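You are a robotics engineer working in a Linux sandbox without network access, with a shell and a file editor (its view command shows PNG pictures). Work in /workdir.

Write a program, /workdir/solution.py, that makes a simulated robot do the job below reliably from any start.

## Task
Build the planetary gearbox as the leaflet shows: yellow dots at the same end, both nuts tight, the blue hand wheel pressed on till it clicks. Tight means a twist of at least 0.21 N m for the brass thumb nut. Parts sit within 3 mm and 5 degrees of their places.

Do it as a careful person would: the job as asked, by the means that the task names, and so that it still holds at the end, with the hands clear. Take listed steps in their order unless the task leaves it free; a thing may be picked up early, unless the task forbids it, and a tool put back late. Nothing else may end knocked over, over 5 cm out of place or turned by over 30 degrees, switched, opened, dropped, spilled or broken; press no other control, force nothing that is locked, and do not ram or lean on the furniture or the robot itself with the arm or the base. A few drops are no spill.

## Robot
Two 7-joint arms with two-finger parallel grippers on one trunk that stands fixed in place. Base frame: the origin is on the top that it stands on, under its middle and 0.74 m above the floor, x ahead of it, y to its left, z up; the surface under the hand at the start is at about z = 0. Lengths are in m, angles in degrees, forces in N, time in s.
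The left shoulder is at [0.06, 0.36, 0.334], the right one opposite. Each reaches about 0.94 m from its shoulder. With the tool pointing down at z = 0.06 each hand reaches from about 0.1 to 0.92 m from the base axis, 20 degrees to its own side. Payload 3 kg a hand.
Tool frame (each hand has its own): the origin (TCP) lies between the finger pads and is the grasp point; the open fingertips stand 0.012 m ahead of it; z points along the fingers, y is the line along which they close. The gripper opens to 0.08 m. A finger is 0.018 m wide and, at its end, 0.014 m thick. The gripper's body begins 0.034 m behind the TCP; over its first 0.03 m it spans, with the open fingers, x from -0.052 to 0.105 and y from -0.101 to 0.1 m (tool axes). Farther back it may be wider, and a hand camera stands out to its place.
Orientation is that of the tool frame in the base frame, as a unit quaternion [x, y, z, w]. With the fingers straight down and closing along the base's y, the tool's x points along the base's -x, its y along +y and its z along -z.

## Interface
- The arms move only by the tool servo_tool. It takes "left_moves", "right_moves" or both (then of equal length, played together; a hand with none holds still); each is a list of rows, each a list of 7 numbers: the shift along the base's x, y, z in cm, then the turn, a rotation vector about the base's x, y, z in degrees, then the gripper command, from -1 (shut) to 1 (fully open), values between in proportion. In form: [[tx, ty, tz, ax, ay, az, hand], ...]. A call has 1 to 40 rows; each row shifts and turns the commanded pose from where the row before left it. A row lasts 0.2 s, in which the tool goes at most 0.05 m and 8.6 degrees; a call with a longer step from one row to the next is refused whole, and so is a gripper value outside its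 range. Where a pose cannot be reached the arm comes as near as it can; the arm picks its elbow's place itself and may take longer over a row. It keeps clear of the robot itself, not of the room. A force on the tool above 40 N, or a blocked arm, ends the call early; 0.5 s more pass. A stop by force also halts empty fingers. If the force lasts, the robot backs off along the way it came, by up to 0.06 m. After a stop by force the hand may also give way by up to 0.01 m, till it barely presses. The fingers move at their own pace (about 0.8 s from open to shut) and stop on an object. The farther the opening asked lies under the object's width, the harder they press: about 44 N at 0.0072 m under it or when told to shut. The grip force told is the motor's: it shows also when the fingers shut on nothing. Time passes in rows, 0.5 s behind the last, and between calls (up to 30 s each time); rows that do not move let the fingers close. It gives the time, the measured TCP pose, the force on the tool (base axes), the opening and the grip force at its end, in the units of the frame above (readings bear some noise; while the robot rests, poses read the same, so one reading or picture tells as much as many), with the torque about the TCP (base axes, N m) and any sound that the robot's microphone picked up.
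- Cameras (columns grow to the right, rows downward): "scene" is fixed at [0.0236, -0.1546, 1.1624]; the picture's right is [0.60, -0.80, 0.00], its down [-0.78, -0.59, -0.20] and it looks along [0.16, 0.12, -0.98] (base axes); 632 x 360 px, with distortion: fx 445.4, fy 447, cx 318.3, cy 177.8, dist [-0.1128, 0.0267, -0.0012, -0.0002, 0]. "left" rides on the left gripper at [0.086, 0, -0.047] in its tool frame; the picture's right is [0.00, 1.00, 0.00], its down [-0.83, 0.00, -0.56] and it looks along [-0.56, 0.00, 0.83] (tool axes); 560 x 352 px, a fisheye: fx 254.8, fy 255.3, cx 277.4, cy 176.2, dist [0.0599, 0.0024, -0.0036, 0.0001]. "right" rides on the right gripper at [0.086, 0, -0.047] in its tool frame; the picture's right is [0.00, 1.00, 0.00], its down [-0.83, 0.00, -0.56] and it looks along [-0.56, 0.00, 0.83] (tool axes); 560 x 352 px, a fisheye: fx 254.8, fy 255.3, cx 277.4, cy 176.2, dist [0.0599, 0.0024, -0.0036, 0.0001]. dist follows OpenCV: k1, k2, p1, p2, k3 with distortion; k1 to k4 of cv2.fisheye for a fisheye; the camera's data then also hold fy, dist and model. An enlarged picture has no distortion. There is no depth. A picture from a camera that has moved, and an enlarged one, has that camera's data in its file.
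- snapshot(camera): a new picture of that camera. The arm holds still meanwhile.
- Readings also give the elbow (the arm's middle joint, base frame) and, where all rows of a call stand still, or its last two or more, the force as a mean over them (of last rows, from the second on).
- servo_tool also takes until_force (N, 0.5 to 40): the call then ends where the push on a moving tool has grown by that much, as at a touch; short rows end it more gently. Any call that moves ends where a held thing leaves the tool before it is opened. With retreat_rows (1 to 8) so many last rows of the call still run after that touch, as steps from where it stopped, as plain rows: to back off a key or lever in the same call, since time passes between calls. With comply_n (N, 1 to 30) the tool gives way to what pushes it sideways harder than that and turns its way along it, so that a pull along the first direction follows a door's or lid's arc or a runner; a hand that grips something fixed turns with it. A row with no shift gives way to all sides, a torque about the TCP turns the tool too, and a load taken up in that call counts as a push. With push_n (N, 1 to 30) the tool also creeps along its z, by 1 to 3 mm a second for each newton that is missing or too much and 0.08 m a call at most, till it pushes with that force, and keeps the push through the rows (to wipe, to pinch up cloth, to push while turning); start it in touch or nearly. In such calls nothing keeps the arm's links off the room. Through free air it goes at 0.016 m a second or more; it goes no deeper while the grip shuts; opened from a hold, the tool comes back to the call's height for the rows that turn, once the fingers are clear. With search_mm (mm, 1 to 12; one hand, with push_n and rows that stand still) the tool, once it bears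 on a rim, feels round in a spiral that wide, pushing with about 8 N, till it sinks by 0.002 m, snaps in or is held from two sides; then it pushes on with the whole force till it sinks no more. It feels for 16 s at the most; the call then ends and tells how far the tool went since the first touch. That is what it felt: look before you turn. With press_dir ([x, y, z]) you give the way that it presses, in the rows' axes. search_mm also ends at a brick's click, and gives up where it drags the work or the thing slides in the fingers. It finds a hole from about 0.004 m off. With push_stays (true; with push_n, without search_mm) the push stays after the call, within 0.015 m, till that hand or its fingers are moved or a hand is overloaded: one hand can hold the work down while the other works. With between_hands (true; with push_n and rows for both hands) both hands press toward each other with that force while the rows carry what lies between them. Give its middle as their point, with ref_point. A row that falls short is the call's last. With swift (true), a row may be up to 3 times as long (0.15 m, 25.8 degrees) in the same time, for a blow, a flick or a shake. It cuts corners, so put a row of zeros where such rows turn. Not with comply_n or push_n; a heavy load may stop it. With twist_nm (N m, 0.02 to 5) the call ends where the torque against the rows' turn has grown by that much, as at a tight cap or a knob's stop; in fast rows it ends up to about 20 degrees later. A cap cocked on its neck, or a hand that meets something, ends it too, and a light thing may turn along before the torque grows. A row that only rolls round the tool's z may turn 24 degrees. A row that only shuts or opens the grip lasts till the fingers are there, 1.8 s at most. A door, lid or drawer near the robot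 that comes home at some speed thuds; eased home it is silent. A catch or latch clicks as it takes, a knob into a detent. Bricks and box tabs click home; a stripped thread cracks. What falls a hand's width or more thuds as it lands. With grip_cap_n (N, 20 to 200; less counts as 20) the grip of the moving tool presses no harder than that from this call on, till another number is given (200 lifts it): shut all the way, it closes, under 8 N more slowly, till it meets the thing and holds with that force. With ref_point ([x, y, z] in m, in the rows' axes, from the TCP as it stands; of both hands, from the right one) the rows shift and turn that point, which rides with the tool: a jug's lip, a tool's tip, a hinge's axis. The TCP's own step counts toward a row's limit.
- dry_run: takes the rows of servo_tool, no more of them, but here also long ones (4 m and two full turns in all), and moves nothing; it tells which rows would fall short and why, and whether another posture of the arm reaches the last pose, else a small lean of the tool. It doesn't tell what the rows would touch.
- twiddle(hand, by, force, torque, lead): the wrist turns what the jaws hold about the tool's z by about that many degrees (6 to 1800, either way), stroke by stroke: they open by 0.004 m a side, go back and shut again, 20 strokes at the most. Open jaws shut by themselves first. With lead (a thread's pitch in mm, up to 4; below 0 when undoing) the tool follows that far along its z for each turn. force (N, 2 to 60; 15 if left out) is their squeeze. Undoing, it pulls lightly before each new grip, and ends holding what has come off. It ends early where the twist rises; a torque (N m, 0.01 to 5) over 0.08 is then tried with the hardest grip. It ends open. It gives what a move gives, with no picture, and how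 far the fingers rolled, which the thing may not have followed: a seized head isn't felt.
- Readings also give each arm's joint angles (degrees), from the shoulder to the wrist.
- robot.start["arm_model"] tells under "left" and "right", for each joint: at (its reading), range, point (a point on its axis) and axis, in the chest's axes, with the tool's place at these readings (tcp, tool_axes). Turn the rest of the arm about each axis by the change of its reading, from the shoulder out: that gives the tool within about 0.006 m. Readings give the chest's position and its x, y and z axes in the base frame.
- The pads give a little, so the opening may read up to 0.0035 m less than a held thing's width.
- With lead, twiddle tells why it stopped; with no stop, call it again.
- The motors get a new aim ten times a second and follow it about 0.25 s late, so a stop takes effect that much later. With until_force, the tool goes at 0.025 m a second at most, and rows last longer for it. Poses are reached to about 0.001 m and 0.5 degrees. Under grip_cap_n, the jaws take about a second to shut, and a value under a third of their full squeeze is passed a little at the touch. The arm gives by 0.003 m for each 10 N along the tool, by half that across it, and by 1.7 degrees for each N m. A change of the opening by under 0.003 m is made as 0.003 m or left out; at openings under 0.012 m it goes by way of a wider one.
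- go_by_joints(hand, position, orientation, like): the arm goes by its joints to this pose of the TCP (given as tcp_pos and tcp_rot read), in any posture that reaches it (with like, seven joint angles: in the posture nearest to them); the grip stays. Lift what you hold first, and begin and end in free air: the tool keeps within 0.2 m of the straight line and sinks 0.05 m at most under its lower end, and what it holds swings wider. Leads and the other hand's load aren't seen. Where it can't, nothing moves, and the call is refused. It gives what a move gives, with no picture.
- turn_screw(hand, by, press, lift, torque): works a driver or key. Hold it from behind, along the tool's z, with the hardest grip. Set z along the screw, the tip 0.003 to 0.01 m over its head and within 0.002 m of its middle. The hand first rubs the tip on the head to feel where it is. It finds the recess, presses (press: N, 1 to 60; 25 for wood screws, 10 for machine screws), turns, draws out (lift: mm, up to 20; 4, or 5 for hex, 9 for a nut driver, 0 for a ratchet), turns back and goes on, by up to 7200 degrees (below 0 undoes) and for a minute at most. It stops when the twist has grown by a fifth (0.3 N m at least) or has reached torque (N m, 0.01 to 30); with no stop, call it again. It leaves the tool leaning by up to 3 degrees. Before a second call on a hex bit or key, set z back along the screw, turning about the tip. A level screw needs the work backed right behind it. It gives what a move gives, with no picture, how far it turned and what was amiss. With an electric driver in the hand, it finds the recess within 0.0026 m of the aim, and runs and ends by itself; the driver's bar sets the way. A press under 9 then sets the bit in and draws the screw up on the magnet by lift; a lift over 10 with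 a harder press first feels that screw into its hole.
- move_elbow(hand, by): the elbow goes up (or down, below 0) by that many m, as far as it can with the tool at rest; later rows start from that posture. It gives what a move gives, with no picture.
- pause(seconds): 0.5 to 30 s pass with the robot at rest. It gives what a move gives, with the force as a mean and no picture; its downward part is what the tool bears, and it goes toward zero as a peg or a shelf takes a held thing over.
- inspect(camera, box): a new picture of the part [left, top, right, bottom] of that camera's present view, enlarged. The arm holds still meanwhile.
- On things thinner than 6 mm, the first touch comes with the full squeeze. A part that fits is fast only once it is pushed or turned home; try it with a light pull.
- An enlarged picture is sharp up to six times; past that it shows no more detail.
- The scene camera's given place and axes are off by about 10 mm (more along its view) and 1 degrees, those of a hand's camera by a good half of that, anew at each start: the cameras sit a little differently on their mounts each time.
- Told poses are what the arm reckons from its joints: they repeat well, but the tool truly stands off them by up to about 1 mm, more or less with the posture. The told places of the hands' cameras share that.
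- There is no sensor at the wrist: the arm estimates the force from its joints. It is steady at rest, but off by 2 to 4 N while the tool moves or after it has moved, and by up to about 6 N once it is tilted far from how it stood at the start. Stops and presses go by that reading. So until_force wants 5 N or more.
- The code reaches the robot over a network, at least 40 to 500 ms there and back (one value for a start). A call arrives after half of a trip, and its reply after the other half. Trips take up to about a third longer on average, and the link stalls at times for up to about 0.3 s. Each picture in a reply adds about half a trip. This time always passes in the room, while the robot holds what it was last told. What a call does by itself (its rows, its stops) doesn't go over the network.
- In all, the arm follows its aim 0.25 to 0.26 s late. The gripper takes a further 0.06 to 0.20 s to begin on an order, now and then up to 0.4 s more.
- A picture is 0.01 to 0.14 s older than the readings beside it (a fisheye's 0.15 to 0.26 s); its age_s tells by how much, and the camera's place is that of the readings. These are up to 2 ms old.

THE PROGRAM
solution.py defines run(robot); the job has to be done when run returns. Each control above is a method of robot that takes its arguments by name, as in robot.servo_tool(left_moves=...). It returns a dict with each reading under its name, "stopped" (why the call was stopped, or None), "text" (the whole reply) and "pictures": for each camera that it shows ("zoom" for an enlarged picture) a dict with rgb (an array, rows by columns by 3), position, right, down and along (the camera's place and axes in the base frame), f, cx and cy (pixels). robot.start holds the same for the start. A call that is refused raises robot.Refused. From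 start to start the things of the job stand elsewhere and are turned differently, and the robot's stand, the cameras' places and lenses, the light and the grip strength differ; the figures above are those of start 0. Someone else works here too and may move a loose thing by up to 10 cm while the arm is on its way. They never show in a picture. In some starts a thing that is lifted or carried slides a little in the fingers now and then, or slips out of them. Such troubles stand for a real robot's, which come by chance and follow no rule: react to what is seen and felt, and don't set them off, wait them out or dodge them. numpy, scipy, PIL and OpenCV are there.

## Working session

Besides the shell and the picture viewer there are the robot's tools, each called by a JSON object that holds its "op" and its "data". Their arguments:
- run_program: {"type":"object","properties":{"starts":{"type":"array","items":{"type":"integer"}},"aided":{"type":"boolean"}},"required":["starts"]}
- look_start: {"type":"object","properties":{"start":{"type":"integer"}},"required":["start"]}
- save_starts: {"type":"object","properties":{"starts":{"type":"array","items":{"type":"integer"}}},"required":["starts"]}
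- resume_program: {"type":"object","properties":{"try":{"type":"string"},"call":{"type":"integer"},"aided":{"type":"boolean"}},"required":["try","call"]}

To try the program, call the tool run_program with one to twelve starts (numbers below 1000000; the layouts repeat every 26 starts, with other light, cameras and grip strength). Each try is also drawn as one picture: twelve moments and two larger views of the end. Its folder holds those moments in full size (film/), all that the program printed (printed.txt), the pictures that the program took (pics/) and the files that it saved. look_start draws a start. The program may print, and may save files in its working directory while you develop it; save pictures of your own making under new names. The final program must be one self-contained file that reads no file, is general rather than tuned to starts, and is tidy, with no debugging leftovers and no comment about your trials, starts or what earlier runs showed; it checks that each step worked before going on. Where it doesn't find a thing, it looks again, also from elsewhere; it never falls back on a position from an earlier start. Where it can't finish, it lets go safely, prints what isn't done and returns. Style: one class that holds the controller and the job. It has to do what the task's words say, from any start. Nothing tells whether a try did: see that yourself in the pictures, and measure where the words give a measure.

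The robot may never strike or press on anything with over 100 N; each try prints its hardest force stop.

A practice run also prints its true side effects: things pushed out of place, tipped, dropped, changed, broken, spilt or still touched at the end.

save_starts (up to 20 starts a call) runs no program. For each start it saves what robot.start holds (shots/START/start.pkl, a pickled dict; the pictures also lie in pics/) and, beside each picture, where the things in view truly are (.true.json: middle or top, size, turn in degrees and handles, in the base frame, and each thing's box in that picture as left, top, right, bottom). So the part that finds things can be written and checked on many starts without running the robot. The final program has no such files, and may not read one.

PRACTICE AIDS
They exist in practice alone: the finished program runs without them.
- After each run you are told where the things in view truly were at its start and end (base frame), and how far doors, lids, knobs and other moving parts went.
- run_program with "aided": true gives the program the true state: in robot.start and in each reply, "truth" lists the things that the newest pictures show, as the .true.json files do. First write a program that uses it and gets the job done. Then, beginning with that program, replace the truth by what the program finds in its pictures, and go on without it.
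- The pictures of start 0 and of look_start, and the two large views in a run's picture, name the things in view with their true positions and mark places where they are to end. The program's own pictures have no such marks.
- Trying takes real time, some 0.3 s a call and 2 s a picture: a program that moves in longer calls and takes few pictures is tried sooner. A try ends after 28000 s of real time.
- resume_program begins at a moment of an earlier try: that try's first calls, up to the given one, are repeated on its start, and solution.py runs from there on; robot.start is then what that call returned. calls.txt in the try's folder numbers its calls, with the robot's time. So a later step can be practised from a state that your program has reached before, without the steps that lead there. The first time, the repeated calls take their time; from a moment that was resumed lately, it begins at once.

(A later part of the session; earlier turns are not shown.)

```bash
cd /workdir; cat src/c_vision.py src/e_plan.py src/h_job.py
```

```text
    # ------------------------------------------------------------ pictures

    @staticmethod
    def camera_axes(picture):
        return np.c_[picture['right'], picture['down'], picture['along']]

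    def pixels(self, hand, tool, points):
        """Where points lie in the whole (fisheye) picture of a hand's camera."""
        lens = self.arms[hand].lens
        seen = carry(inverse(tool @ self.arms[hand].mount), points)
        off = np.arctan2(length(seen[..., :2]), seen[..., 2])
        off = off * np.polyval([*lens['dist'][3::-1], 1], np.minimum(off, 1.4) ** 2)
        return off[..., None] * unit(seen[..., :2]) * [lens['f'], lens['fy']] + [lens['cx'], lens['cy']]

    def look(self, hand, centre, radius):
        """An enlarged picture of a ball of space."""
        arm, tool = self.arms[hand], self.tool(hand)
        size = np.array(arm.lens['rgb'].shape[1::-1])
        middle = self.pixels(hand, tool, np.array([centre]))[0]
        half = np.clip(arm.lens['f'] * np.arctan2(radius, length((tool @ arm.mount)[:3, 3] - centre)), 40, 150)
        middle = np.clip(middle, [half + 30, half], size - [half + 30, half])
        reply = self.robot.inspect(camera=hand, box=[int(v) for v in (*(middle - half), *(middle + half))])
        picture = reply['pictures']['zoom']
        tool = frame(self.tool(hand)[:3, 3], self.camera_axes(picture) @ CAMERA_TURN.T)
        return SimpleNamespace(hand=hand, tool=tool, rgb=picture['rgb'].astype(np.float32), f=picture['f'],
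                               centre=np.array([picture['cx'], picture['cy']]), opening=self.now[hand + '_width'],
                               joints={side: self.joints(side) for side in HANDS}, slopes={})

    def camera(self, view):
        return view.tool @ self.arms[view.hand].mount

    def project(self, view, points):
        seen = carry(inverse(self.camera(view)), points)
        return view.f * seen[..., :2] / np.maximum(seen[..., 2:], 0.01) + view.centre

    def on_level(self, view, pixels, z):
        """The points at height z that pixels show."""
        camera = self.camera(view)
        rays = (pixels - view.centre) / view.f @ camera[:3, :2].T + camera[:3, 2]
        return camera[:3, 3] + rays * (z - camera[2, 3]) / np.minimum(rays[..., 2:], -0.05)

    def scale(self, view, point):
        """Pixels to the metre at a point."""
        return view.f / max(carry(inverse(self.camera(view)), point[None])[0, 2], 0.02)

    @staticmethod
    def sample(image, pixels, outside=0.0):
        pixels = pixels.astype(np.float32)
        return cv2.remap(image, pixels[..., 0], pixels[..., 1], cv2.INTER_LINEAR, borderValue=[outside] * 4)

    @staticmethod
    def slopes(image, blur):
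        """Edge directions as doubled angles, of length one at a clear edge and zero on plain ground."""
        smooth = cv2.GaussianBlur(image, (0, 0), blur)
        u, v = cv2.Sobel(smooth, -1, 1, 0), cv2.Sobel(smooth, -1, 0, 1)
        uu, vv, uv = (u * u).sum(2), (v * v).sum(2), (u * v).sum(2)
        floor = 8 * np.nanmedian((uu + vv)[::3, ::3]) + 20
        return np.nan_to_num(np.dstack([uu - vv, 2 * uv]) / (uu + vv + floor)[..., None])

    def from_above(self, view, z, corner, cell, cells):
        """The picture laid onto the level z, with x along its rows; NaN where it shows nothing."""
        grid = lattice(corner[0] + cell * np.arange(cells[0]), corner[1] + cell * np.arange(cells[1]), [z])
        middle = self.on_level(view, np.array(view.rgb.shape[1::-1]) / 2, z)
        smooth = cv2.GaussianBlur(view.rgb, (0, 0), max(0.4 * cell * self.scale(view, middle), 0.3))
        return self.sample(smooth, self.project(view, grid).reshape(*cells, 2), np.nan)

    # ------------------------------------------------------------ fitting shapes

    @staticmethod
    def in_sight(points, eye, columns):
        """Which points an eye sees past some upright columns."""
        rays, free = eye - points, np.ones(len(points), bool)
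        for x, y, radius, foot, top in columns:
            enter, leave = np.sort(np.clip(([[foot], [top]] - points[:, 2]) / rays[:, 2], 0, 1), 0)
            away = [x, y] - points[:, :2]
            nearest = np.clip((away * rays[:, :2]).sum(1) / (length(rays[:, :2]) ** 2 + 1e-12), enter, leave)
            free &= (leave <= enter) | (length(away - nearest[:, None] * rays[:, :2]) > radius)
        return free

    def visible_edges(self, view, kind, pose, blockers=()):
        """The edge samples of a part that this view can show."""
        part, eye = PARTS[kind], self.camera(view)[:3, 3]
        edges, own_eye = part.edges, carry(inverse(pose), eye[None])[0]
        if part.fallen:
            aside = unit(np.cross(own_eye, [0, 0, 1]))
            edges = np.r_[edges, [[*(way * radius * aside[:2]), z, 0, 0, 1, ALWAYS] for way in (-1, 1)
                                  for _, _, radius, foot, top in part.columns for z in np.arange(foot + MM, top - MM, MM)]]
        facing = (np.cross(edges[:, 3:6], [0, 0, 1]) * (own_eye - edges[:, :3])).sum(1)
        points = carry(pose, edges[:, :3])
        pixels = self.project(view, points)
        tips = carry(view.tool, np.array([[0, s * (view.opening / 2 + y), z] for s in (-1, 1)
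                                          for y, z in ((0.009, 0.003), (0.016, -0.015))]))
        fingers = np.c_[tips[:, :2], np.full(4, 0.0105), tips[:, 2] - 0.01, tips[:, 2] + 0.01]
        return edges[(edges[:, 6] * facing >= 0) & ((pixels > 4) & (pixels < np.array(view.rgb.shape[1::-1]) - 5)).all(1)
                     & self.in_sight(edges[:, :3], own_eye, part.screens)
                     & self.in_sight(points, eye, np.concatenate([fingers, *blockers]))]

    def outline(self, view, edges, pose):
        """Pixels and normals of edge samples."""
        pixels = self.project(view, carry(pose, edges[:, :3]))
        along = unit(self.project(view, carry(pose, edges[:, :3] + 1e-4 * edges[:, 3:6])) - pixels)
        return pixels, along[:, ::-1] * [1, -1]

    def slopes_of(self, view, blur):
        """The edge directions of a view, kept for later searches."""
        blur = max(round(4 * blur) / 4, 1.0)
        if blur not in view.slopes:
            view.slopes[blur] = self.slopes(view.rgb, blur)
        return view.slopes[blur]

    def search(self, views, kind, guesses, reach, grain, blockers=()):
        """Slides each guess on its level by up to reach; gives the pose whose edges fit the views best, and its score."""
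        best, count = SimpleNamespace(kind=kind, pose=guesses[0], score=-1.0), int(reach / grain)
        scales = [self.scale(view, carry(guesses[0], PARTS[kind].edges[:, :3]).mean(0)) for view in views]
        steps = grain * scales[0] * lattice(*[np.arange(-count, count + 1)] * 2)
        for guess in guesses:
            shown = [self.visible_edges(view, kind, guess, blockers) for view in views]
            if max(map(len, shown)) < 12:
                continue
            middle = carry(guess, np.concatenate(shown)[:, :3]).mean(0, keepdims=True)
            places, scores = self.on_level(views[0], self.project(views[0], middle) + steps, middle[0, 2]), 0
            for view, scale, edges in [each for each in zip(views, scales, shown) if len(each[2])]:
                pixels, normals = self.outline(view, edges, guess)
                doubled = np.c_[normals[:, 0] ** 2 - normals[:, 1] ** 2, 2 * normals.prod(1)]
                shifts = self.project(view, places) - self.project(view, middle)
                scores += (self.sample(self.slopes_of(view, grain * scale), shifts[:, None] + pixels) * doubled).sum((1, 2))
            scores /= sum(len(edges) + 20 for edges in shown)
            if scores.max() > best.score:
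                best.pose, best.score = shifted(guess, places[scores.argmax()] - middle[0]), scores.max()
        return best

    def edge_offsets(self, view, pixels, normals, width):
        """How far along each normal the nearest clear edge lies, and how clear it is."""
        steps = np.arange(-width - 1.5, width + 1.6, 0.5)
        points = pixels[:, None] + steps[:, None] * normals[:, None]
        along = normals[:, None, ::-1] * [1, -1]
        profile = np.mean([self.sample(view.rgb, points + k * along) for k in (-3, -1.5, 0, 1.5, 3)], 0)
        slope, steps = length(profile[:, 3:] - profile[:, :-3]), (steps[3:] + steps[:-3]) / 2
        peaks = (slope[:, 1:-1] >= slope[:, :-2]) & (slope[:, 1:-1] > slope[:, 2:])
        best = (peaks * slope[:, 1:-1] * np.exp(-(steps[1:-1] / width) ** 2)).argmax(1)
        rows = np.arange(len(pixels))
        before, peak, after = (slope[rows, best + k] for k in range(3))
        offsets = steps[best + 1] + np.clip(0.25 * (before - after) / np.minimum(before - 2 * peak + after, -1e-6), -0.5, 0.5)
        noise = np.median(length(view.rgb[::4, 2::4][:, :-1] - view.rgb[::4, ::4][:, :-1])) * 0.45 + 0.5
        return offsets, np.clip(peak / noise / 3 - 0.5, 0, 1) * peaks[rows, best]

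    def refine(self, view, kind, pose, spread, prior=None, blockers=(), width=1.5 * MM):
        """Fits a pose to the picture's edges.

        spread tells how far (m and degrees, on the part's axes) it may lie from the prior.
        Gives the pose, the share of the edges that were found and the weight matrix of the fit.
        """
        prior = pose if prior is None else prior
        stiffness = np.diag(1 / np.r_[spread[:3], np.radians(spread[3:])] ** 2)
        fit = SimpleNamespace(kind=kind, pose=pose, support=0.0, weight=np.zeros((6, 6)))
        scale = self.scale(view, carry(pose, PARTS[kind].edges[:, :3]).mean(0))
        fine = max(1.5, 0.3 * MM * scale)
        for reach in np.geomspace(max(width * scale, fine), fine, 5):
            edges = self.visible_edges(view, kind, fit.pose, blockers)
            if len(edges) < 12:
                return fit
            pixels, normals = self.outline(view, edges, fit.pose)
            offsets, clear = self.edge_offsets(view, pixels, normals, reach)
            slopes = np.stack([((self.project(view, carry(nudged(fit.pose, step), edges[:, :3])) - pixels)
                                * normals).sum(1) / 1e-5 for step in 1e-5 * np.eye(6)], 1)
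            step, strayed = np.zeros(6), difference(prior, fit.pose)
            for _ in range(4):
                misses = (offsets - slopes @ step) / (reach / 2)
                weights = clear / (1 + misses ** 2) ** 2 / reach ** 2
                fit.weight = slopes.T @ (weights[:, None] * slopes)
                step = np.linalg.solve(fit.weight + stiffness, slopes.T @ (weights * offsets) - stiffness @ strayed)
            fit.pose = nudged(fit.pose, step)
            fit.support = np.mean(clear * (np.abs(misses) < 1.8))
        return fit


    # ------------------------------------------------------------ choosing grips

    @staticmethod
    def is_round(kind):
        return PARTS[kind].fallen or not PARTS[kind].mark[1][0]

    def grips(self, kind, lean):
        """Tool poses on a part's own axes; a leaning tool keeps its fingertips as high, and over the part's middle."""
        slant, yaws = np.radians(lean), self.first_yaw + np.arange(0, 360, 10.0)
        height = PARTS[kind].grip[1] + 12 * (np.cos(slant) - 1) + 9 * abs(np.sin(slant))
        ahead = max(15 * np.sin(slant) - 10 * np.cos(slant), 0.0)
        poses = pointing_down((ahead * heading(yaws) + [0, 0, height]) * MM, yaws, lean)
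        if self.is_round(kind):
            return poses
        fingers = carry(poses, self.hand_points(PARTS[kind].grip[0] * MM))
        clear = self.column_gap(fingers, 0, np.array(BRIDGE_COLUMNS) * MM) > 1.5 * MM
        return poses[clear & (np.abs(np.sin(np.radians(yaws))) < (0.65 if lean else 0.77))]

    @staticmethod
    def wide_opening(kind):
        return min(0.08, (PARTS[kind].grip[0] + 16) * MM)

    @staticmethod
    def slack_opening(kind):
        return (PARTS[kind].grip[0] + 6) * MM

    def stations(self, hand, tools, opening, columns, rise, slide=0.0):
        """Of some tool poses, those that the arm can go down to from above, or to within slide."""
        stop, (parts, room) = np.zeros(len(tools)), self.hand_gap(hand, tools, opening, columns, PARKED)
        for height in np.arange(2 * MM, slide + MM, 2 * MM):
            blocked = parts < 2 * MM
            if blocked.any():
                stop[blocked] = height
                parts[blocked] = self.hand_gap(hand, raised(tools[blocked], height), opening, columns, PARKED)[0]
        room = np.minimum(room, self.hand_gap(hand, raised(tools, rise), opening, columns, PARKED)[1])
        found = {}
        for k in np.flatnonzero((parts > 1.2 * MM) & (room > 3 * MM)):
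            best = self.posture(hand, [raised(tools[k], rise), raised(tools[k], stop[k])], PARKED)
            if best:
                tight = 2 * max(0, 1 - parts[k] / 0.012) ** 2 + 3 * max(0, 1 - room[k] / 0.025) ** 2
                found[k] = SimpleNamespace(cost=best[0] + tight + stop[k] / 0.02, joints=best[1], tool=tools[k], stop=stop[k])
        return found

    def table_stations(self, hand, part, grips):
        return self.stations(hand, part.pose @ grips, self.wide_opening(part.kind), self.columns(without=part), OVER_TABLE)

    def seat_stations(self, hand, step, grips):
        return self.stations(hand, self.base @ step.seat @ grips, self.slack_opening(step.kind), self.columns(),
                             OVER_POSTS - step.seat[2, 3], step.slide)

    def screwing_station(self, step):
        """The hand and the station with most room to turn a nut, upright wherever that can be."""
        options = []
        for lean in LEANS:
            grips = self.grips(step.kind, lean)
            for hand in HANDS:
                found = self.seat_stations(hand, step, grips)
                for k, station in found.items():
                    room = sum(np.cumprod([(k + way * n) % len(grips) in found for n in range(1, 12)]).sum() for way in (1, -1))
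                    station.hand, station.grip = hand, grips[k]
                    options += [(station.cost + 80 / room + abs(lean) / 5, station)] if room >= 2 else []
            if min([cost for cost, _ in options] + [np.inf]) < 10 + abs(lean) / 5:
                break
        if not options:
            raise Stuck('no hand has room to turn a nut')
        return min(options, key=lambda option: option[0])[1]

    def seats(self, hand, step, lean):
        """The stations at a step's seat for one hand and lean, kept till the next plan is made."""
        if (hand, lean) not in self.known_seats:
            self.known_seats[hand, lean] = self.seat_stations(hand, step, self.grips(step.kind, lean))
            for station in self.known_seats[hand, lean].values():
                station.cost += (lean / 15) ** 2
        return self.known_seats[hand, lean]

    def easiest_seat(self, step):
        """About the least that a station at a step's seat costs."""
        least = np.inf
        for lean in LEANS:
            for hand in HANDS:
                if least > 3 + (lean / 15) ** 2:
                    least = min([least] + [station.cost for station in self.seats(hand, step, lean).values()])
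        return least

    def plan(self, parts, step):
        """The best way to take up one of some parts: for its seat, or to set it down in a better place first."""
        options, detour = [], max(self.easiest_seat(step), 3) + DETOUR
        for lean in LEANS:
            grips = self.grips(step.kind, lean)
            for part, hand in [(part, hand) for part in parts for hand in self.hands_for(part.pose[:3, 3])]:
                for k, pick in self.table_stations(hand, part, grips).items():
                    onward = min([put.cost + length(pick.joints - put.joints) / 400
                                  for n, put in self.seats(hand, step, lean).items()
                                  if n == k or self.is_round(step.kind)] + [detour])
                    options.append(SimpleNamespace(cost=pick.cost + onward + abs(lean) / 30, part=part, hand=hand,
                                                   grip=grips[k], joints=pick.joints, detour=onward == detour))
                if min([option.cost for option in options] + [np.inf]) < detour - DETOUR + 1 + abs(lean) / 10:
                    return min(options, key=lambda option: option.cost)
        return min(options, key=lambda option: option.cost, default=None)

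    def hemmed_in(self, part):
        """Whether no hand will get at a loose part once the steps before its own are done."""
        turn = max(k for k, step in enumerate(STEPS) if step.kind == part.kind)
        present = self.fitted, self.loose
        self.fitted = [(step.kind, step.seat) for step in STEPS[:turn]]
        self.loose = [other for other in self.loose if other.kind in [step.kind for step in STEPS[turn + 1:]]]
        free = any(self.table_stations(hand, part, self.grips(part.kind, lean))
                   for lean in LEANS for hand in self.hands_for(part.pose[:3, 3]))
        self.fitted, self.loose = present
        return not free

    def holds(self, load):
        """The tool poses on the axes of a held part, for each way that the part may be turned."""
        return upright([0, 0, 0], np.arange(0, 360, 10.0 if self.is_round(load.kind) else 360.0)) @ inverse(load.pose)

    def resting_place(self, hand, step):
        """A station over free table for the held part, from where it can be taken to its seat, or None."""
        load, options, self.known_seats = self.arms[hand].load, [], {}
        size = PARTS[load.kind].radius
        places = lattice(np.arange(0.16, 0.45, 0.03), np.arange(-0.6, 0.3, 0.03), [0.02])
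        free = np.minimum(self.column_gap(places[:, None] * [1, 1, 0], 0, self.columns()) - size,
                          self.robot_gap(hand, places[:, None], 0, PARKED) - size)
        unknown = ndimage.binary_opening(~self.bare & ~self.explained(0.018), iterations=3)
        open_table = MAP_CELL * ndimage.distance_transform_edt(~unknown)
        free = np.minimum(free, open_table[tuple(((places[:, :2] - MAP_CORNER) / MAP_CELL).astype(int).T)] - size)
        handy = length(places[:, :2] - [0.36, -0.1]) - 8 * np.minimum(free, 0.04)
        handy[free < 0.012] = np.inf
        enough = max(self.easiest_seat(step), 3) + 4
        for attempt in range(14):
            if np.isinf(handy.min()) or min([cost for cost, _ in options] + [np.inf]) < enough:
                break
            place = places[handy.argmin()] * [1, 1, 0]
            handy[length(places - place) < 0.05] += 0.3
            for yaw in (0,) if self.is_round(load.kind) else (0, 90, 180, 270):
                part = SimpleNamespace(kind=load.kind, pose=upright(place, yaw))
                downs = self.table_stations(hand, part, self.holds(load))
                onward = self.plan([part], step) if downs else None
                if onward and not onward.detour:
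                    down = min(downs.values(), key=lambda station: station.cost)
                    down.part = part
                    options.append((down.cost + onward.cost, down))
        return min(options, key=lambda option: option[0], default=(0, None))[1]

    # ------------------------------------------------------------ the job

    def find_plan(self, parts, step):
        """A plan for one of some parts, or None; before giving up, it looks at the table round them again."""
        self.known_seats = {}
        plan = self.plan(parts, step)
        for part in 3 * parts:
            if plan is None:
                self.look_round(part)
                self.start_afresh()
                plan = self.plan(parts, step)
        return plan

    def fetch(self, step):
        """Takes up a part for a step, looking for one first if need be."""
        if self.look_for(step):
            return
        parts = sorted((part for part in self.loose if part.kind == step.kind), key=lambda part: apart(part.pose, self.base))
        if not parts:
            raise Stuck(f'a {step.kind} was not found')
        plan = self.find_plan(parts, step)
        if plan is None:
            raise Stuck(f'no hand can get at a {step.kind}')
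        self.note('PLAN', step.kind, plan.hand, plan.cost, plan.detour, plan.part.pose[:2, 3] * 1000, plan.joints.round())
        self.pick(plan)

    def put_aside(self, hand, step):
        """Sets the held part down in a handy place, or else where it came from."""
        arm = self.arms[hand]
        for attempt in range(6):
            if arm.load:
                self.set_down(hand, self.resting_place(hand, step) or arm.load.source)
        if arm.load:
            raise Stuck(f'a {step.kind} could not be set down')

    def make_room(self):
        """Moves the parts that the gearbox would hem in to a better place, while a hand still gets at them."""
        for part in [part for part in self.loose if not hasattr(part, 'checked')]:
            step = next(step for step in STEPS[::-1] if step.kind == part.kind)
            part.checked, self.foot_room = True, FOOT_ROOM[1]
            attempts = 6 if apart(part.pose, self.base) < 0.25 and self.hemmed_in(part) else 0
            self.start_afresh()
            for attempt in range(attempts):
                plan = any(other is part for other in self.loose) and self.find_plan([part], step)
                self.note('HEMMED', part.kind, part.pose[:2, 3] * 1000, plan and plan.cost)
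                if not plan:
                    break
                self.pick(plan)
                self.put_aside(plan.hand, step)

    def build(self, step):
        self.make_room()
        self.start_afresh()
        self.regrips = 0
        for attempt in range(24):
            hand = next((hand for hand in HANDS if self.arms[hand].load and self.still_holds(hand)), None)
            if hand is None:
                self.fetch(step)
            elif self.place(hand, step):
                if step.kind == 'thumb nut':
                    self.fasten(step)
                self.fitted.append((step.kind, step.seat))
                return
        raise Stuck(f'the {step.kind} would not go on')

    def survey(self):
        """Finds the base, measures both cameras on it, and finds the parts."""
        self.look_over_table()
        self.find_base()
        for hand in HANDS[::-1]:
            self.calibrate(hand)
        self.find_parts()

    def withdraw(self):
        """Puts back what a hand still holds, and takes both hands clear."""
        for hand in HANDS:
            arm = self.arms[hand]
            self.start_afresh()
            if arm.load:
                self.rise(hand, OVER_POSTS + 0.03)
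                self.set_down(hand, arm.load.source)
            if not arm.load and not arm.opening:
                self.let_go(hand, 0.08, self.tool(hand)[2, 3] + 0.05)
        for hand in HANDS:
            self.park(hand)

    def work(self):
        """Does the whole job, or tells what is left of it."""
        try:
            self.survey()
            for step in STEPS:
                self.build(step)
            print('The gearbox is built: both nuts are tight and the hand wheel has clicked.')
        except Exception as trouble:
            self.note('TROUBLE', __import__('traceback').format_exc())
            left = ', '.join(step.kind for step in STEPS[len(self.fitted):])
            print(f'Stopped, because {trouble}. Not done: {left}.')
        self.withdraw()
```

```bash
cd /workdir; cat dev/dbg.py dev/driver.py dev/off.py dev/ed.py dev/rings.py dev/release.py dev/sum.sh; ls runs
```

```text
import sys,time,pickle,os; sys.path.insert(0,'/workdir/dev')
from gb import *
np.set_printoptions(precision=2,suppress=True,linewidth=200)
class Counting:
    def __init__(s,r,n=0): s._r=r; s.n=n; s.start=r.start; s.Refused=r.Refused
    def __getattr__(s,k):
        f=getattr(s._r,k)
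        def g(*a,**kw):
            try: r=f(*a,**kw)
            except s.Refused as e:
                print('REFUSED',k,np.round(kw.get('like',[]),0),str(e)[:200],file=s.log,flush=True); raise
            s.n+=1; s.last=r
            return r
        return g
STATE=('last_seen','arms','loose','fitted','base','seen','bare','wall_y','wall_x')
class D(GearboxBuilder):
    quiet=False
    def __init__(s,robot,state=None):
        S=pickle.load(open(state,'rb')) if state else None
        r=Counting(robot,S['n'] if S else 0)
        if S: r.start=S['start']
        super().__init__(r); s.first=r.start; s.log=r.log=open('log.txt','w'); s.t0=time.time()
        if S:
            for k in S['keys']: setattr(s,k,S['keys'][k])
            s.now=robot.start; s.map_clutter(); s.dropped=S.get('dropped',False)
            for a in s.arms.values(): a.__dict__.setdefault('pivot',np.zeros(3))
    def note(s,*w):
        t=' '.join(str(np.round(x,2) if isinstance(x,(float,np.floating)) else x) for x in w)
        if time.time()-s.t0>getattr(s,'limit',3300) and not getattr(s,'over',0): s.over=1; raise Stuck('dev time limit')
        print(f"[{s.robot.n} {s.now['time_s']:.0f}s {time.time()-s.t0:.0f}r]",t,file=s.log,flush=True)
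    def save(s,name):
        first={k:v for k,v in s.first.items() if k!='truth'}
        pickle.dump(dict(n=s.robot.n,dropped=s.dropped,start=first,keys={k:getattr(s,k) for k in STATE}),open(name+'.pkl','wb')); s.note('saved',name,round(time.time()-s.t0))
    def survey(s):
        if s.base is None: super().survey(); s.note('survey',s.missing(),s.wall_y,s.base[:2,3]*1000,yaw_of(s.base)); s.save('s0')
    def build(s,step):
        i=[k for k,x in enumerate(STEPS) if x is step][0]
        if i<len(s.fitted): return
        if i>=getattr(s,'last',99): raise Stuck('dev stop')
        super().build(step); s.save(f's{i+1}')
    def look(s,*a,**k):
        v=super().look(*a,**k); v.n=s.robot.n; v.fits=[]; s.lasthand=v.hand
        pickle.dump(dict(vars(v),rgb=v.rgb.astype(np.uint8),mount=s.arms[v.hand].mount),open(f'view{v.n:03d}.pkl','wb'))
        return v
    def refine(s,view,kind,pose,spread,prior=None,blockers=(),**k):
        f=super().refine(view,kind,pose,spread,prior,blockers,**k)
        view.fits=[x for x in view.fits if x[0]!=kind]+[(kind,f.pose,blockers)]
        im=np.ascontiguousarray(np.clip(view.rgb*min(2.5,200/np.percentile(view.rgb,97)),0,255).astype(np.uint8)[...,::-1])
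        for kd,p,bl in view.fits:
            for q in s.project(view,carry(p,s.visible_edges(view,kd,p,bl)[:,:3])): cv2.circle(im,tuple((q*16).round().astype(int).tolist()),14,(255,0,255) if kd=='base' else (0,255,0),-1,cv2.LINE_AA,4)
        cv2.putText(im,str(view.n),(4,22),0,.8,(255,255,255),2)
        cv2.imwrite(f'fit{view.n:03d}.jpg',im)
        return f
    def take_reply(s,hand,reply):
        if reply['stopped']: s.note('  stop:',reply['stopped'][:95])
        for k in reply:
            if 'sound' in k or 'hear' in k: s.note('  SOUND',k,reply[k])
        T=reply.get('truth') or []; T=T['things'] if isinstance(T,dict) else T
        known=s.__dict__.setdefault('known',[])
        for t in T:
            c=np.array(t.get('centre',[9,9,9]))
            if c[0]>5 or min(np.hypot(*(c[:2]-np.array(reply[h+'_tcp_pos'][:2]))) for h in HANDS)<.02 and c[2]>.035: continue
            if s.base is not None and np.hypot(*(c[:2]-s.base[:2,3]))<.08 and 'base' not in t['name']: continue
            if not any(n==t['name'] and length(c-p)<.006 for n,p in known):
                known.append((t['name'],c))
                if s.robot.n>14 and getattr(s,'watch',0): s.note('  TRUTH new',t['name'],c*1000,t.get('size'),'tcp',np.array(reply[hand+'_tcp_pos'])*1000)
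        s.watch=1
        return super().take_reply(hand,reply)
    def things(s):
        T=s.now.get('truth') or []; return T['things'] if isinstance(T,dict) else T
    def measure_load(s,hand):
        load=s.arms[hand].load; held=s.tool(hand)@load.pose
        for t in s.things():
            c=np.array(t.get('centre',[9,9,9]))
            if load.kind in t['name'] and length(c-held[:3,3])<.06: s.note('  true load',(c-held[:3,3])@s.tool(hand)[:3,:3]*1000,np.array(t.get('size'))*1000,{k:v for k,v in t.items() if k not in('name','centre','size','box','handles')})
        return super().measure_load(hand)
import os; os.environ['OMP_NUM_THREADS']='1'; os.environ['OPENBLAS_NUM_THREADS']='1'
import sys; sys.path.insert(0,'/workdir/dev')
from job import *
def run(robot):
    b=D(robot); b.limit=4500; b.work()
import sys,pickle,time,copy,json,glob; sys.path.insert(0,'/workdir/dev')
from gb import *
from montage import montage
def load(path):
    start,views=pickle.load(open(path,'rb'))[:2]
    for v in views: v.rgb=v.rgb.astype(np.float32)
    return GearboxBuilder(SimpleNamespace(start=start)),views
def bgr(v): return np.ascontiguousarray(np.clip(v.rgb,0,255).astype(np.uint8)[...,::-1])
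def draw(b,v,im,kind,pose,col=(0,255,0),k=1,blockers=()):
    for p in b.project(v,carry(pose,b.visible_edges(v,kind,pose,blockers)[:,:3])):
        p=((p+.5)*k-.5).round().astype(int)
        if 0<=p[0]<im.shape[1] and 0<=p[1]<im.shape[0]: im[p[1],p[0]]=col
def truth(s):
    out=[]
    for f in glob.glob(f'/workdir/shots/{s%26}/pics/*.true.json'):
        J=json.load(open(f)); J=J['things'] if isinstance(J,dict) else J
        for t in J:
            k=t['name'].replace('gearbox base','base'); p=t.get('centre')
            if p and not any(k==a and np.hypot(p[0]-q[0],p[1]-q[1])<.002 for a,q,_ in out): out.append((k,np.array(p),t))
    return out
np.set_printoptions(precision=2,suppress=True,linewidth=200)
def restore(path):
    S=pickle.load(open(path,'rb')); b=GearboxBuilder(SimpleNamespace(start=S['start']))
    for k in S['keys']: setattr(b,k,S['keys'][k])
    b.now=dict(b.now)
    for h in HANDS: b.now[h+'_joint angles']=list(PARKED)
    b.map_clutter(); return b
def showmap(b):
    H=(b.clutter<=0).sum(2)*5.0
    im=cv2.resize(np.dstack([H*0,H*.8,np.clip(H*4,0,255)]).astype(np.uint8),MAP_SHAPE[::-1],interpolation=0)
    im[b.bare]=np.maximum(im[b.bare],90); im[b.explained(0),0]=255; im[~b.seen,0]=120
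    return np.ascontiguousarray(im[::-1,::-1])
def getview(b,run,n):
    d=pickle.load(open(f'/workdir/runs/{run}/view{n:03d}.pkl','rb')); v=SimpleNamespace(**d); v.slopes={}
    if v.rgb is not None: v.rgb=v.rgb.astype(np.float32); return v
    vs=sorted(glob.glob(f'/workdir/runs/{run}/view*.pkl')); fs=sorted(glob.glob(f'/workdir/runs/{run}/pics/*_zoom.png'))[-len(vs):]
    v.rgb=cv2.imread(fs[vs.index(f'/workdir/runs/{run}/view{n:03d}.pkl')])[...,::-1].astype(np.float32); return v
def over(b,v,items,k=2,crop=None,gain=None):
    im=cv2.resize(np.ascontiguousarray(np.clip(v.rgb*(gain or min(2.5,200/np.percentile(v.rgb,97))),0,255).astype(np.uint8)[...,::-1]),None,fx=k,fy=k,interpolation=cv2.INTER_CUBIC)
    for kind,pose,col in items:
        for q in b.project(v,carry(pose,b.visible_edges(v,kind,pose)[:,:3])): cv2.circle(im,tuple((((q+.5)*k-.5)*16).round().astype(int).tolist()),14,col,-1,cv2.LINE_AA,4)
    return im if crop is None else im[crop[1]*k:crop[3]*k,crop[0]*k:crop[2]*k]
U=np.array([1000,1000,1000,57.3,57.3,57.3])
def gaps(b,hand,q,oq=None):
    q=np.array(q,float); L=b.link_poses(hand,q); c=b.ball_centres(L)[0]; r=ARM_BALLS[:,4]
    rb=b.robot_balls(hand,oq); nm=len(MAST_BALLS); na=len(ARM_BALLS)+4; nf=len(FOOT_BALLS)
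    pts=carry(L[:,7],b.hand_points(.04))[0]; P=np.r_[c[ARM_LINKS>1],pts]; R=np.r_[r[ARM_LINKS>1],np.zeros(len(pts))]; K=np.r_[ARM_LINKS[ARM_LINKS>1],np.full(len(pts),8)]
    Dm=cdist(P,rb[:,:3])-rb[:,3]-R[:,None]; out={}
    pole=np.arange(nm)[(MAST_BALLS[:,2]!=.105)]
    for n,idx in (('pole',pole),('plate',np.arange(nm)[MAST_BALLS[:,2]==.105]),('other',np.arange(nm,nm+na)),('lfoot',np.arange(nm+na,nm+na+nf)),('rfoot',np.arange(nm+na+nf,nm+na+2*nf))):
        d=Dm[:,idx].min(1); out[n]=(int(d.min()*1000),int(K[d.argmin()]))
    inner=ARM_LINKS<2; d=(cdist(P[K>3],c[inner])-r[inner]-R[K>3,None]).min(1); out['own']=(int(d.min()*1000),int(K[K>3][d.argmin()]))
    fore=(ARM_LINKS==4)|(ARM_LINKS==3); d=(cdist(P[K>6],c[fore])-r[fore]-R[K>6,None]).min(1); out['fore']=int(d.min()*1000)
    out['low']=int((P[:,2]-R)[K<7].min()*1000)
    return L[0,7,:3,3].round(3),out
def sub(path,a,b,count=1):
    s=open(path).read(); assert a in s,(path,a); open(path,'w').write(s.replace(a,b,count))
def between(path,start,end,new):
    s=open(path).read(); i=s.index(start); j=s.index(end,i); open(path,'w').write(s[:i]+new+s[j:])
A,B,C,D,E,F=['/workdir/src/'+n for n in ('a_head.py','b_motion.py','c_vision.py','d_survey.py','e_plan.py','f_handle.py')]

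G,H='/workdir/src/g_rescue.py','/workdir/src/h_job.py'
import re,glob,sys
for f in sorted(glob.glob('/workdir/runs/0[45]*/log.txt')):
    L=open(f).read().split('\n'); kind=None; out={}
    for l in L:
        m=re.search(r'PLAN (\w+ \w+)',l)
        if m: kind=m.group(1)
        if kind and kind==sys.argv[1]:
            if '] down' in l:
                a=[float(x) for x in re.findall(r'-?\d+\.\d*',l.split('down')[1])]; out.setdefault(kind,[]).append(f'{a[2]:.1f}')
            if '] turned' in l: out[kind].append('T'+l.split()[-1])
            if 'gripped' in l: out.setdefault(kind,[]).append('g'+l.split()[5][:2])
    if out and any(x[0]=='T' for x in out[sys.argv[1]]): print(f[14:25],*out[sys.argv[1]])
    elif out: print(f[14:25],'ok',end='; ')
import re,glob,ast
s=''.join(open(f).read() for f in sorted(glob.glob('/workdir/src/[a-z]_*.py')))
s=re.sub(r"    def note\(self, \*words\):\n        pass\n\n","",s)
s=re.sub(r"    def report\(self.*?\n\n","",s,flags=re.S)
s=''.join(l for l in s.splitlines(True) if 'self.note(' not in l and 'self.report(' not in l)
s=s.replace("Stuck = RuntimeError\n\n\n","").replace("Stuck","RuntimeError")
s+="\n\ndef run(robot):\n    GearboxBuilder(robot).work()\n"
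ast.parse(s); open('/workdir/dev/release_out.py','w').write(s)
print(len(s.splitlines()),'lines; longest',max(map(len,s.splitlines())))
#!/bin/bash
# short digest of a run's log
for R in "$@"; do echo "== $R $(grep -c REFUSED $R/log.txt) refused; $(tail -n 1 $R/printed.txt | cut -c1-70)"
grep -E "survey|LOST|TRUTH|SOUND|stop:|searched|twists|True \[" $R/log.txt | grep -vE "as was asked|amount asked|snap" | cut -c1-170
python3 - $R <<'P'
import sys,re,numpy as np
L=open(sys.argv[1]+'/log.txt').read().split('\n')
for key in ('close','in hand','base [','seated'):
    rows=[l for l in L if '] '+key in l]
    A=[(l.split()[0][1:],[float(x) for x in re.findall(r'-?\d+\.\d*',l.split('] ',1)[1])]) for l in rows]
    if not A: continue
    sup=np.array([a[-1] for _,a in A]); big=[f"{n}:{np.round(a[:-1],1).tolist()}/{a[-1]}" for n,a in A if a[-1]<.6 or max(map(abs,a[:-1]))>(5 if key=='close' else 2.2) and not (key=='seated' and 6<a[2]<9)]
    print(f'{key:8} n={len(A)} sup {sup.min():.2f}/{np.median(sup):.2f}',*big[:8])
print('turned at',*[l.split()[0][1:] for l in L if '] turned' in l],'grip',[l.split()[5] for l in L if 'gripped' in l][:1],'calib',*[l.split()[-1] for l in L if 'calib' in l],L[-2][:30])
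P
done
002_start1
004_start0
005_start0
006_start0
007_start0
008_start0
009_start0
010_start0
011_start0
011_start10
011_start18
012_start0
012_start29
012_start34
012_start35
012_start39
012_start43
012_start44
013_start0
014_start0
015_start0
016_start0
017_start0
018_start0
019_start0
020_start0
021_start0
022_start0
023_start0
024_start0
025_start0
026_start0
027_start0
028_start0
029_start0
030_start0
031_start0
032_start0
033_start0
034_start0
035_start0
036_start0
037_start0
038_start1
038_start2
039_start1
039_start4
039_start5
039_start6
039_start7
039_start9
040_start4
041_start10
041_start11
041_start12
041_start13
041_start14
041_start15
041_start16
041_start3
041_start8
042_start17
042_start18
042_start19
042_start20
042_start21
042_start22
042_start23
042_start24
042_start25
043_start15
043_start17
043_start18
043_start20
043_start23
043_start25
043_start3
043_start4
043_start8
044_start15
045_start15
046_start41
046_start57
046_start58
046_start59
046_start62
046_start66
046_start68
046_start69
046_start73
047_start12
047_start2
047_start22
047_start24
048_start31
048_start33
048_start37
048_start38
048_start45
048_start48
048_start50
048_start52
048_start65
049_start45
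050_start45
051_start45
052_start74
052_start75
052_start76
052_start79
053_start65
054_start76
055_start0
056_start100
056_start102
056_start81
056_start86
056_start93
056_start95
056_start96
056_start97
056_start99
```

```bash
cd /workdir; python3 dev/rings.py "lower ring"; echo; python3 dev/rings.py "upper ring"; echo; grep -n "PLAN lower" -A45 runs/056_start99/log.txt | cut -c1-190 | head -90
```

```text
043_start15 g41 11.3 11.1 T0.35 12.2 T-0.35 3.7 3.7 T0.18 3.8 3.8 T-0.18 3.5 3.5 T0.5 3.6 3.6 T-0.5
043_start17 ok; 043_start18 ok; 043_start20 ok; 043_start23 g22 9.5 9.4 T0.35 8.8 8.6 T-0.35 8.8 6.3 3.0 1.2
043_start25 ok; 043_start3/ g30 2.9 2.7 T0.35 2.6 2.7 T-0.35 2.8 2.7 T0.18 2.5 2.5 T-0.18 2.5 2.5 T0.5 2.9 2.7 T-0.5
043_start4/ ok; 043_start8/ g43 8.4 8.2 T0.35 9.8 T-0.35 1.0
046_start41 g29 g38 9.6 9.6 T0.35 0.7
046_start57 g45 9.3 8.8 T0.35 0.8
046_start58 g30 8.9 8.9 T0.35 0.4
046_start59 g28 6.8 6.4 T0.35 7.2 6.8 T-0.35 0.4
046_start62 g26 g26 g26 g26 9.2 9.2 T0.35 0.4
046_start66 ok; 046_start68 g20 g25 9.9 9.1 T0.35 2.9 2.3 T-0.35 1.6 0.6
046_start69 ok; 046_start73 g27 10.5 10.1 T0.35 10.1 10.1 T-0.35 8.7 2.6 1.3 T0.18 1.4 1.2
048_start31 g28 10.4 8.6 8.4 T0.35 9.4 9.4 T-0.35 10.9 5.7 0.4
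048_start33 ok; 048_start37 g44 11.3 9.6 9.4 T0.35 0.8
048_start38 g41 10.5 1.3 1.3 T0.35 1.3 T-0.35
048_start45 g37 10.7 8.1 8.0 T0.35 9.1 T-0.35 0.3
048_start48 g33 11.2 8.5 7.5 T0.35 8.3 T-0.35 7.2 7.0 T0.18 7.2 T-0.18 7.1 6.5 T0.5 7.4 T-0.5
048_start50 ok; 048_start52 g31 11.2 9.1 9.0 T0.35 0.4
048_start65 g27 10.9 9.2 9.1 T0.35 8.5 7.4 T-0.35 7.6 T0.18 0.5
056_start10 ok; 056_start10 ok; 056_start81 ok; 056_start86 ok; 056_start93 ok; 056_start95 g27 10.6 9.4 T0.35 8.6 0.5
056_start96 g22 10.6 8.8 8.7 T0.35 8.3 T-0.35 8.0 T0.18 9.7 T-0.18 9.8 T0.5 10.5 T-0.5
056_start97 g29 11.7 8.3 7.9 T0.35 6.6 6.6 T-0.35 6.4 T0.18 6.5 T-0.18 6.5 T0.5 5.7 T-0.5 3.6 T0.35 3.3 2.8 T-0.35 2.8 T0.18 2.3 T-0.18 1.4 1.4 T0.5 2.2 T-0.5
056_start99 g45 10.8 7.7 7.5 T0.35 8.1 T-0.35 8.9 T0.18 8.9 T-0.18 9.0 T0.5 10.6 T-0.5

043_start15 g41 15.4 8.4 5.2 2.7 2.2 T0.35 -0.1
043_start17 ok; 043_start18 g27 17.8 12.8 8.6 8.6 T0.35 8.6 7.5 T-0.35 9.0 8.9 T0.18 7.8 6.7 T-0.18 8.8 8.7 T0.5 8.7 7.5 T-0.5
043_start20 ok; 043_start23 ok; 043_start25 ok; 043_start3/ g30 10.8 9.2 9.2 T0.35 4.7 -0.0
043_start4/ ok; 043_start8/ ok; 046_start41 ok; 046_start57 ok; 046_start58 ok; 046_start62 ok; 046_start66 g30 8.2 8.0 T0.35 3.8 -0.0
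046_start68 ok; 046_start69 g38 11.9 8.7 8.6 T0.35 6.1 6.1 T-0.35 0.6
046_start73 ok; 048_start31 ok; 048_start33 ok; 048_start37 g44 12.8 7.0 6.8 T0.35 1.4 -0.1
048_start38 ok; 048_start45 g38 12.1 8.6 8.3 T0.35 8.6 8.5 T-0.35 8.5 8.4 T0.18 8.4 6.7 6.0 T-0.18 5.5 5.2 T0.5 6.8 T-0.5 1.2
048_start50 ok; 048_start52 ok; 048_start65 g27 12.2 8.1 8.1 T0.35 -0.2
056_start10 ok; 056_start10 ok; 056_start81 ok; 056_start86 ok; 056_start93 ok; 056_start95 ok; 056_start97 g29 11.7 5.9 5.6 T0.35 5.5 5.2 T-0.35 5.8 T0.18 5.1 4.4 T-0.18 5.8 T0.5 3.8 0.7

69:[148 259s 282r] PLAN lower ring gear left 0.72 False [450.04 205.03] [  7.   0.  14. 153.  -0.  27.  43.]
70-[151 264s 287r] close lower ring gear [0.26 0.48 0.  ] 0.91
71-[154 268s 290r] at grip [ 0.39 -0.52  0.3 ] None
72-[155 269s 291r] gripped 7.0 45.0 [2.2, -0.1, -0.1]
73-[156 271s 293r] station 0.26 0.0 [ 56.  10.  14. 131.  -3.  40.  43.]
74-[158 275s 296r]   true load [ -0.22  -0.7  -31.8 ] [96. 97. 64.] {'yaw': -105.0, 'tilt': 0, 'foot_top_z': [0.125, 0.189]}
75-[159 275s 298r] in hand 0 [-0.05 -0.44  0.46 -0.03  0.27  0.  ] 0.89
76-[160 275s 299r] base [ 0.4  -0.67  0.08  0.01  0.1   0.08] 0.98
77-[162 279s 301r] above [-0.42 -0.04 22.26  0.13 -0.11  0.02] [0.8, 1.5, -0.6] [-0.21, 0.14, 0.1] 7.0
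78-[163 281s 304r] down [-0.62 -0.24 10.76  0.13 -0.11  0.02] [1.6, 0.7, -2.0] [-0.12, 0.18, 0.18] 7.0
79-[164 284s 307r] down [-0.62 -0.04  7.66  0.05  0.03  0.02] [1.5, 1.9, 4.9] [-0.03, 0.26, 0.23] 7.0
80-[165 286s 310r] down [-0.72 -0.04  7.46  0.02 -0.08  0.02] [1.5, 2.3, 5.4] [-0.07, 0.22, 0.22] 7.0
81-[167 289s 314r] turned 0.35
82-[168 291s 317r] down [-0.42 -0.24  8.06  0.02 -0.08 -3.15] [-0.2, 1.1, 4.6] [0.05, 0.17, 0.02] 7.0
83-[170 293s 320r] turned -0.35
84-[171 296s 323r] down [0.78 0.16 8.86 0.07 0.14 2.88] [-1.1, 1.9, 5.7] [-0.15, 0.55, 0.03] 7.0
85-[173 298s 326r] turned 0.18
86-[174 301s 329r] down [ 0.98  0.46  8.86  0.16  0.   -1.15] [-0.8, 0.8, 5.1] [-0.14, 0.39, 0.04] 7.0
87-[176 303s 334r] turned -0.18
88-[177 306s 339r] down [ 1.48  0.86  8.96 -0.18  0.09  1.33] [-3.3, -0.4, 6.0] [-0.22, 0.21, 0.08] 7.0
89-[179 308s 342r] turned 0.5
90-[180 310s 347r] down [ 2.58  1.76 10.56  0.19  0.12 -3.84] [-2.1, -0.8, 5.7] [-0.26, 0.28, -0.01] 7.0
91-[182 313s 352r] turned -0.5
92-[185 317s 360r] seated [ 0.22 -0.02  0.86 -0.5   0.41 -0.  ] 0.47
93-[185 317s 360r] saved s5 360
94-[185 317s 365r] PLAN spacer sleeve left 3.04 False [ 360.18 -139.98] [ 53.  25.   6. 120.  -4.  35.  37.]
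95-[188 324s 371r] close spacer sleeve [0.86 0.82 0.  ] 0.99
96-[191 329s 374r] at grip [ 0.57 -0.14 -0.4 ] None
97-[192 330s 376r] gripped 16.5 45.0 [1.5, -2.1, 1.5]
98-[193 332s 379r] station 2.46 26.0 [ 68.   4.  -1. 144.   0.  32.  41.]
99-[195 335s 384r]   true load [ -0.03  -0.09 -12.9 ] [18. 17. 25.] {'yaw': 10.0, 'tilt': 0, 'foot_top_z': [0.125, 0.15]}
100-[196 335s 385r] in hand 0 [ 0.07 -0.41  0.11 -0.7   0.26 -0.  ] 0.91
101-[197 335s 387r] base [-0.82 -0.37 -0.37  0.    0.15  0.01] 0.92
102-[199 338s 389r] above [-0.28  0.35 89.12 -0.03 -0.36  0.25] [1.1, 0.6, -1.4] [-0.05, 0.14, 0.22] 16.5
103-[200 338s 392r]   stop: stopped in row 9 (left hand): the force on the tool changed by as much as was asked; the comman
104-[200 340s 392r] down [ 0.02  0.45 82.82  0.12  0.31  0.25] [0.8, 0.1, 0.4] [0.02, 0.12, 0.16] 16.5
105-[201 342s 395r] down [ 0.02  0.45 78.22  0.21  0.17  0.14] [2.6, -0.4, 0.5] [-0.07, 0.38, 0.14] 16.5
106-[202 346s 403r] down [-0.38  0.65 25.82 -0.11 -0.23  0.25] [0.8, 0.5, 0.4] [-0.09, 0.16, 0.09] 16.5
107-[205 350s 408r] seated [ 0.36  0.45 -0.8   0.12  0.27 -0.  ] 0.83
108-[205 350s 408r] saved s6 408
109-[205 350s 411r] PLAN spacer sleeve left 3.71 False [ 276.38 -327.87] [ 39.  57.  46.  81. -44.  60.  53.]
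110-[210 359s 417r] close spacer sleeve [2.04 0.13 0.  ] 1.0
111-[213 364s 420r] at grip [ 0.18  0.03 -0.5 ] None
112-[214 365s 421r] gripped 16.5 45.0 [1.7, -1.5, 0.1]
113-[215 367s 425r] station 2.57 26.0 [ 65.  21.   7. 119.  -4.  40.  53.]
114-[218 372s 432r]   true load [  0.67  -0.24 -12.5 ] [18. 17. 25.] {'yaw': 16.0, 'tilt': 0, 'foot_top_z': [0.125, 0.15]}
```

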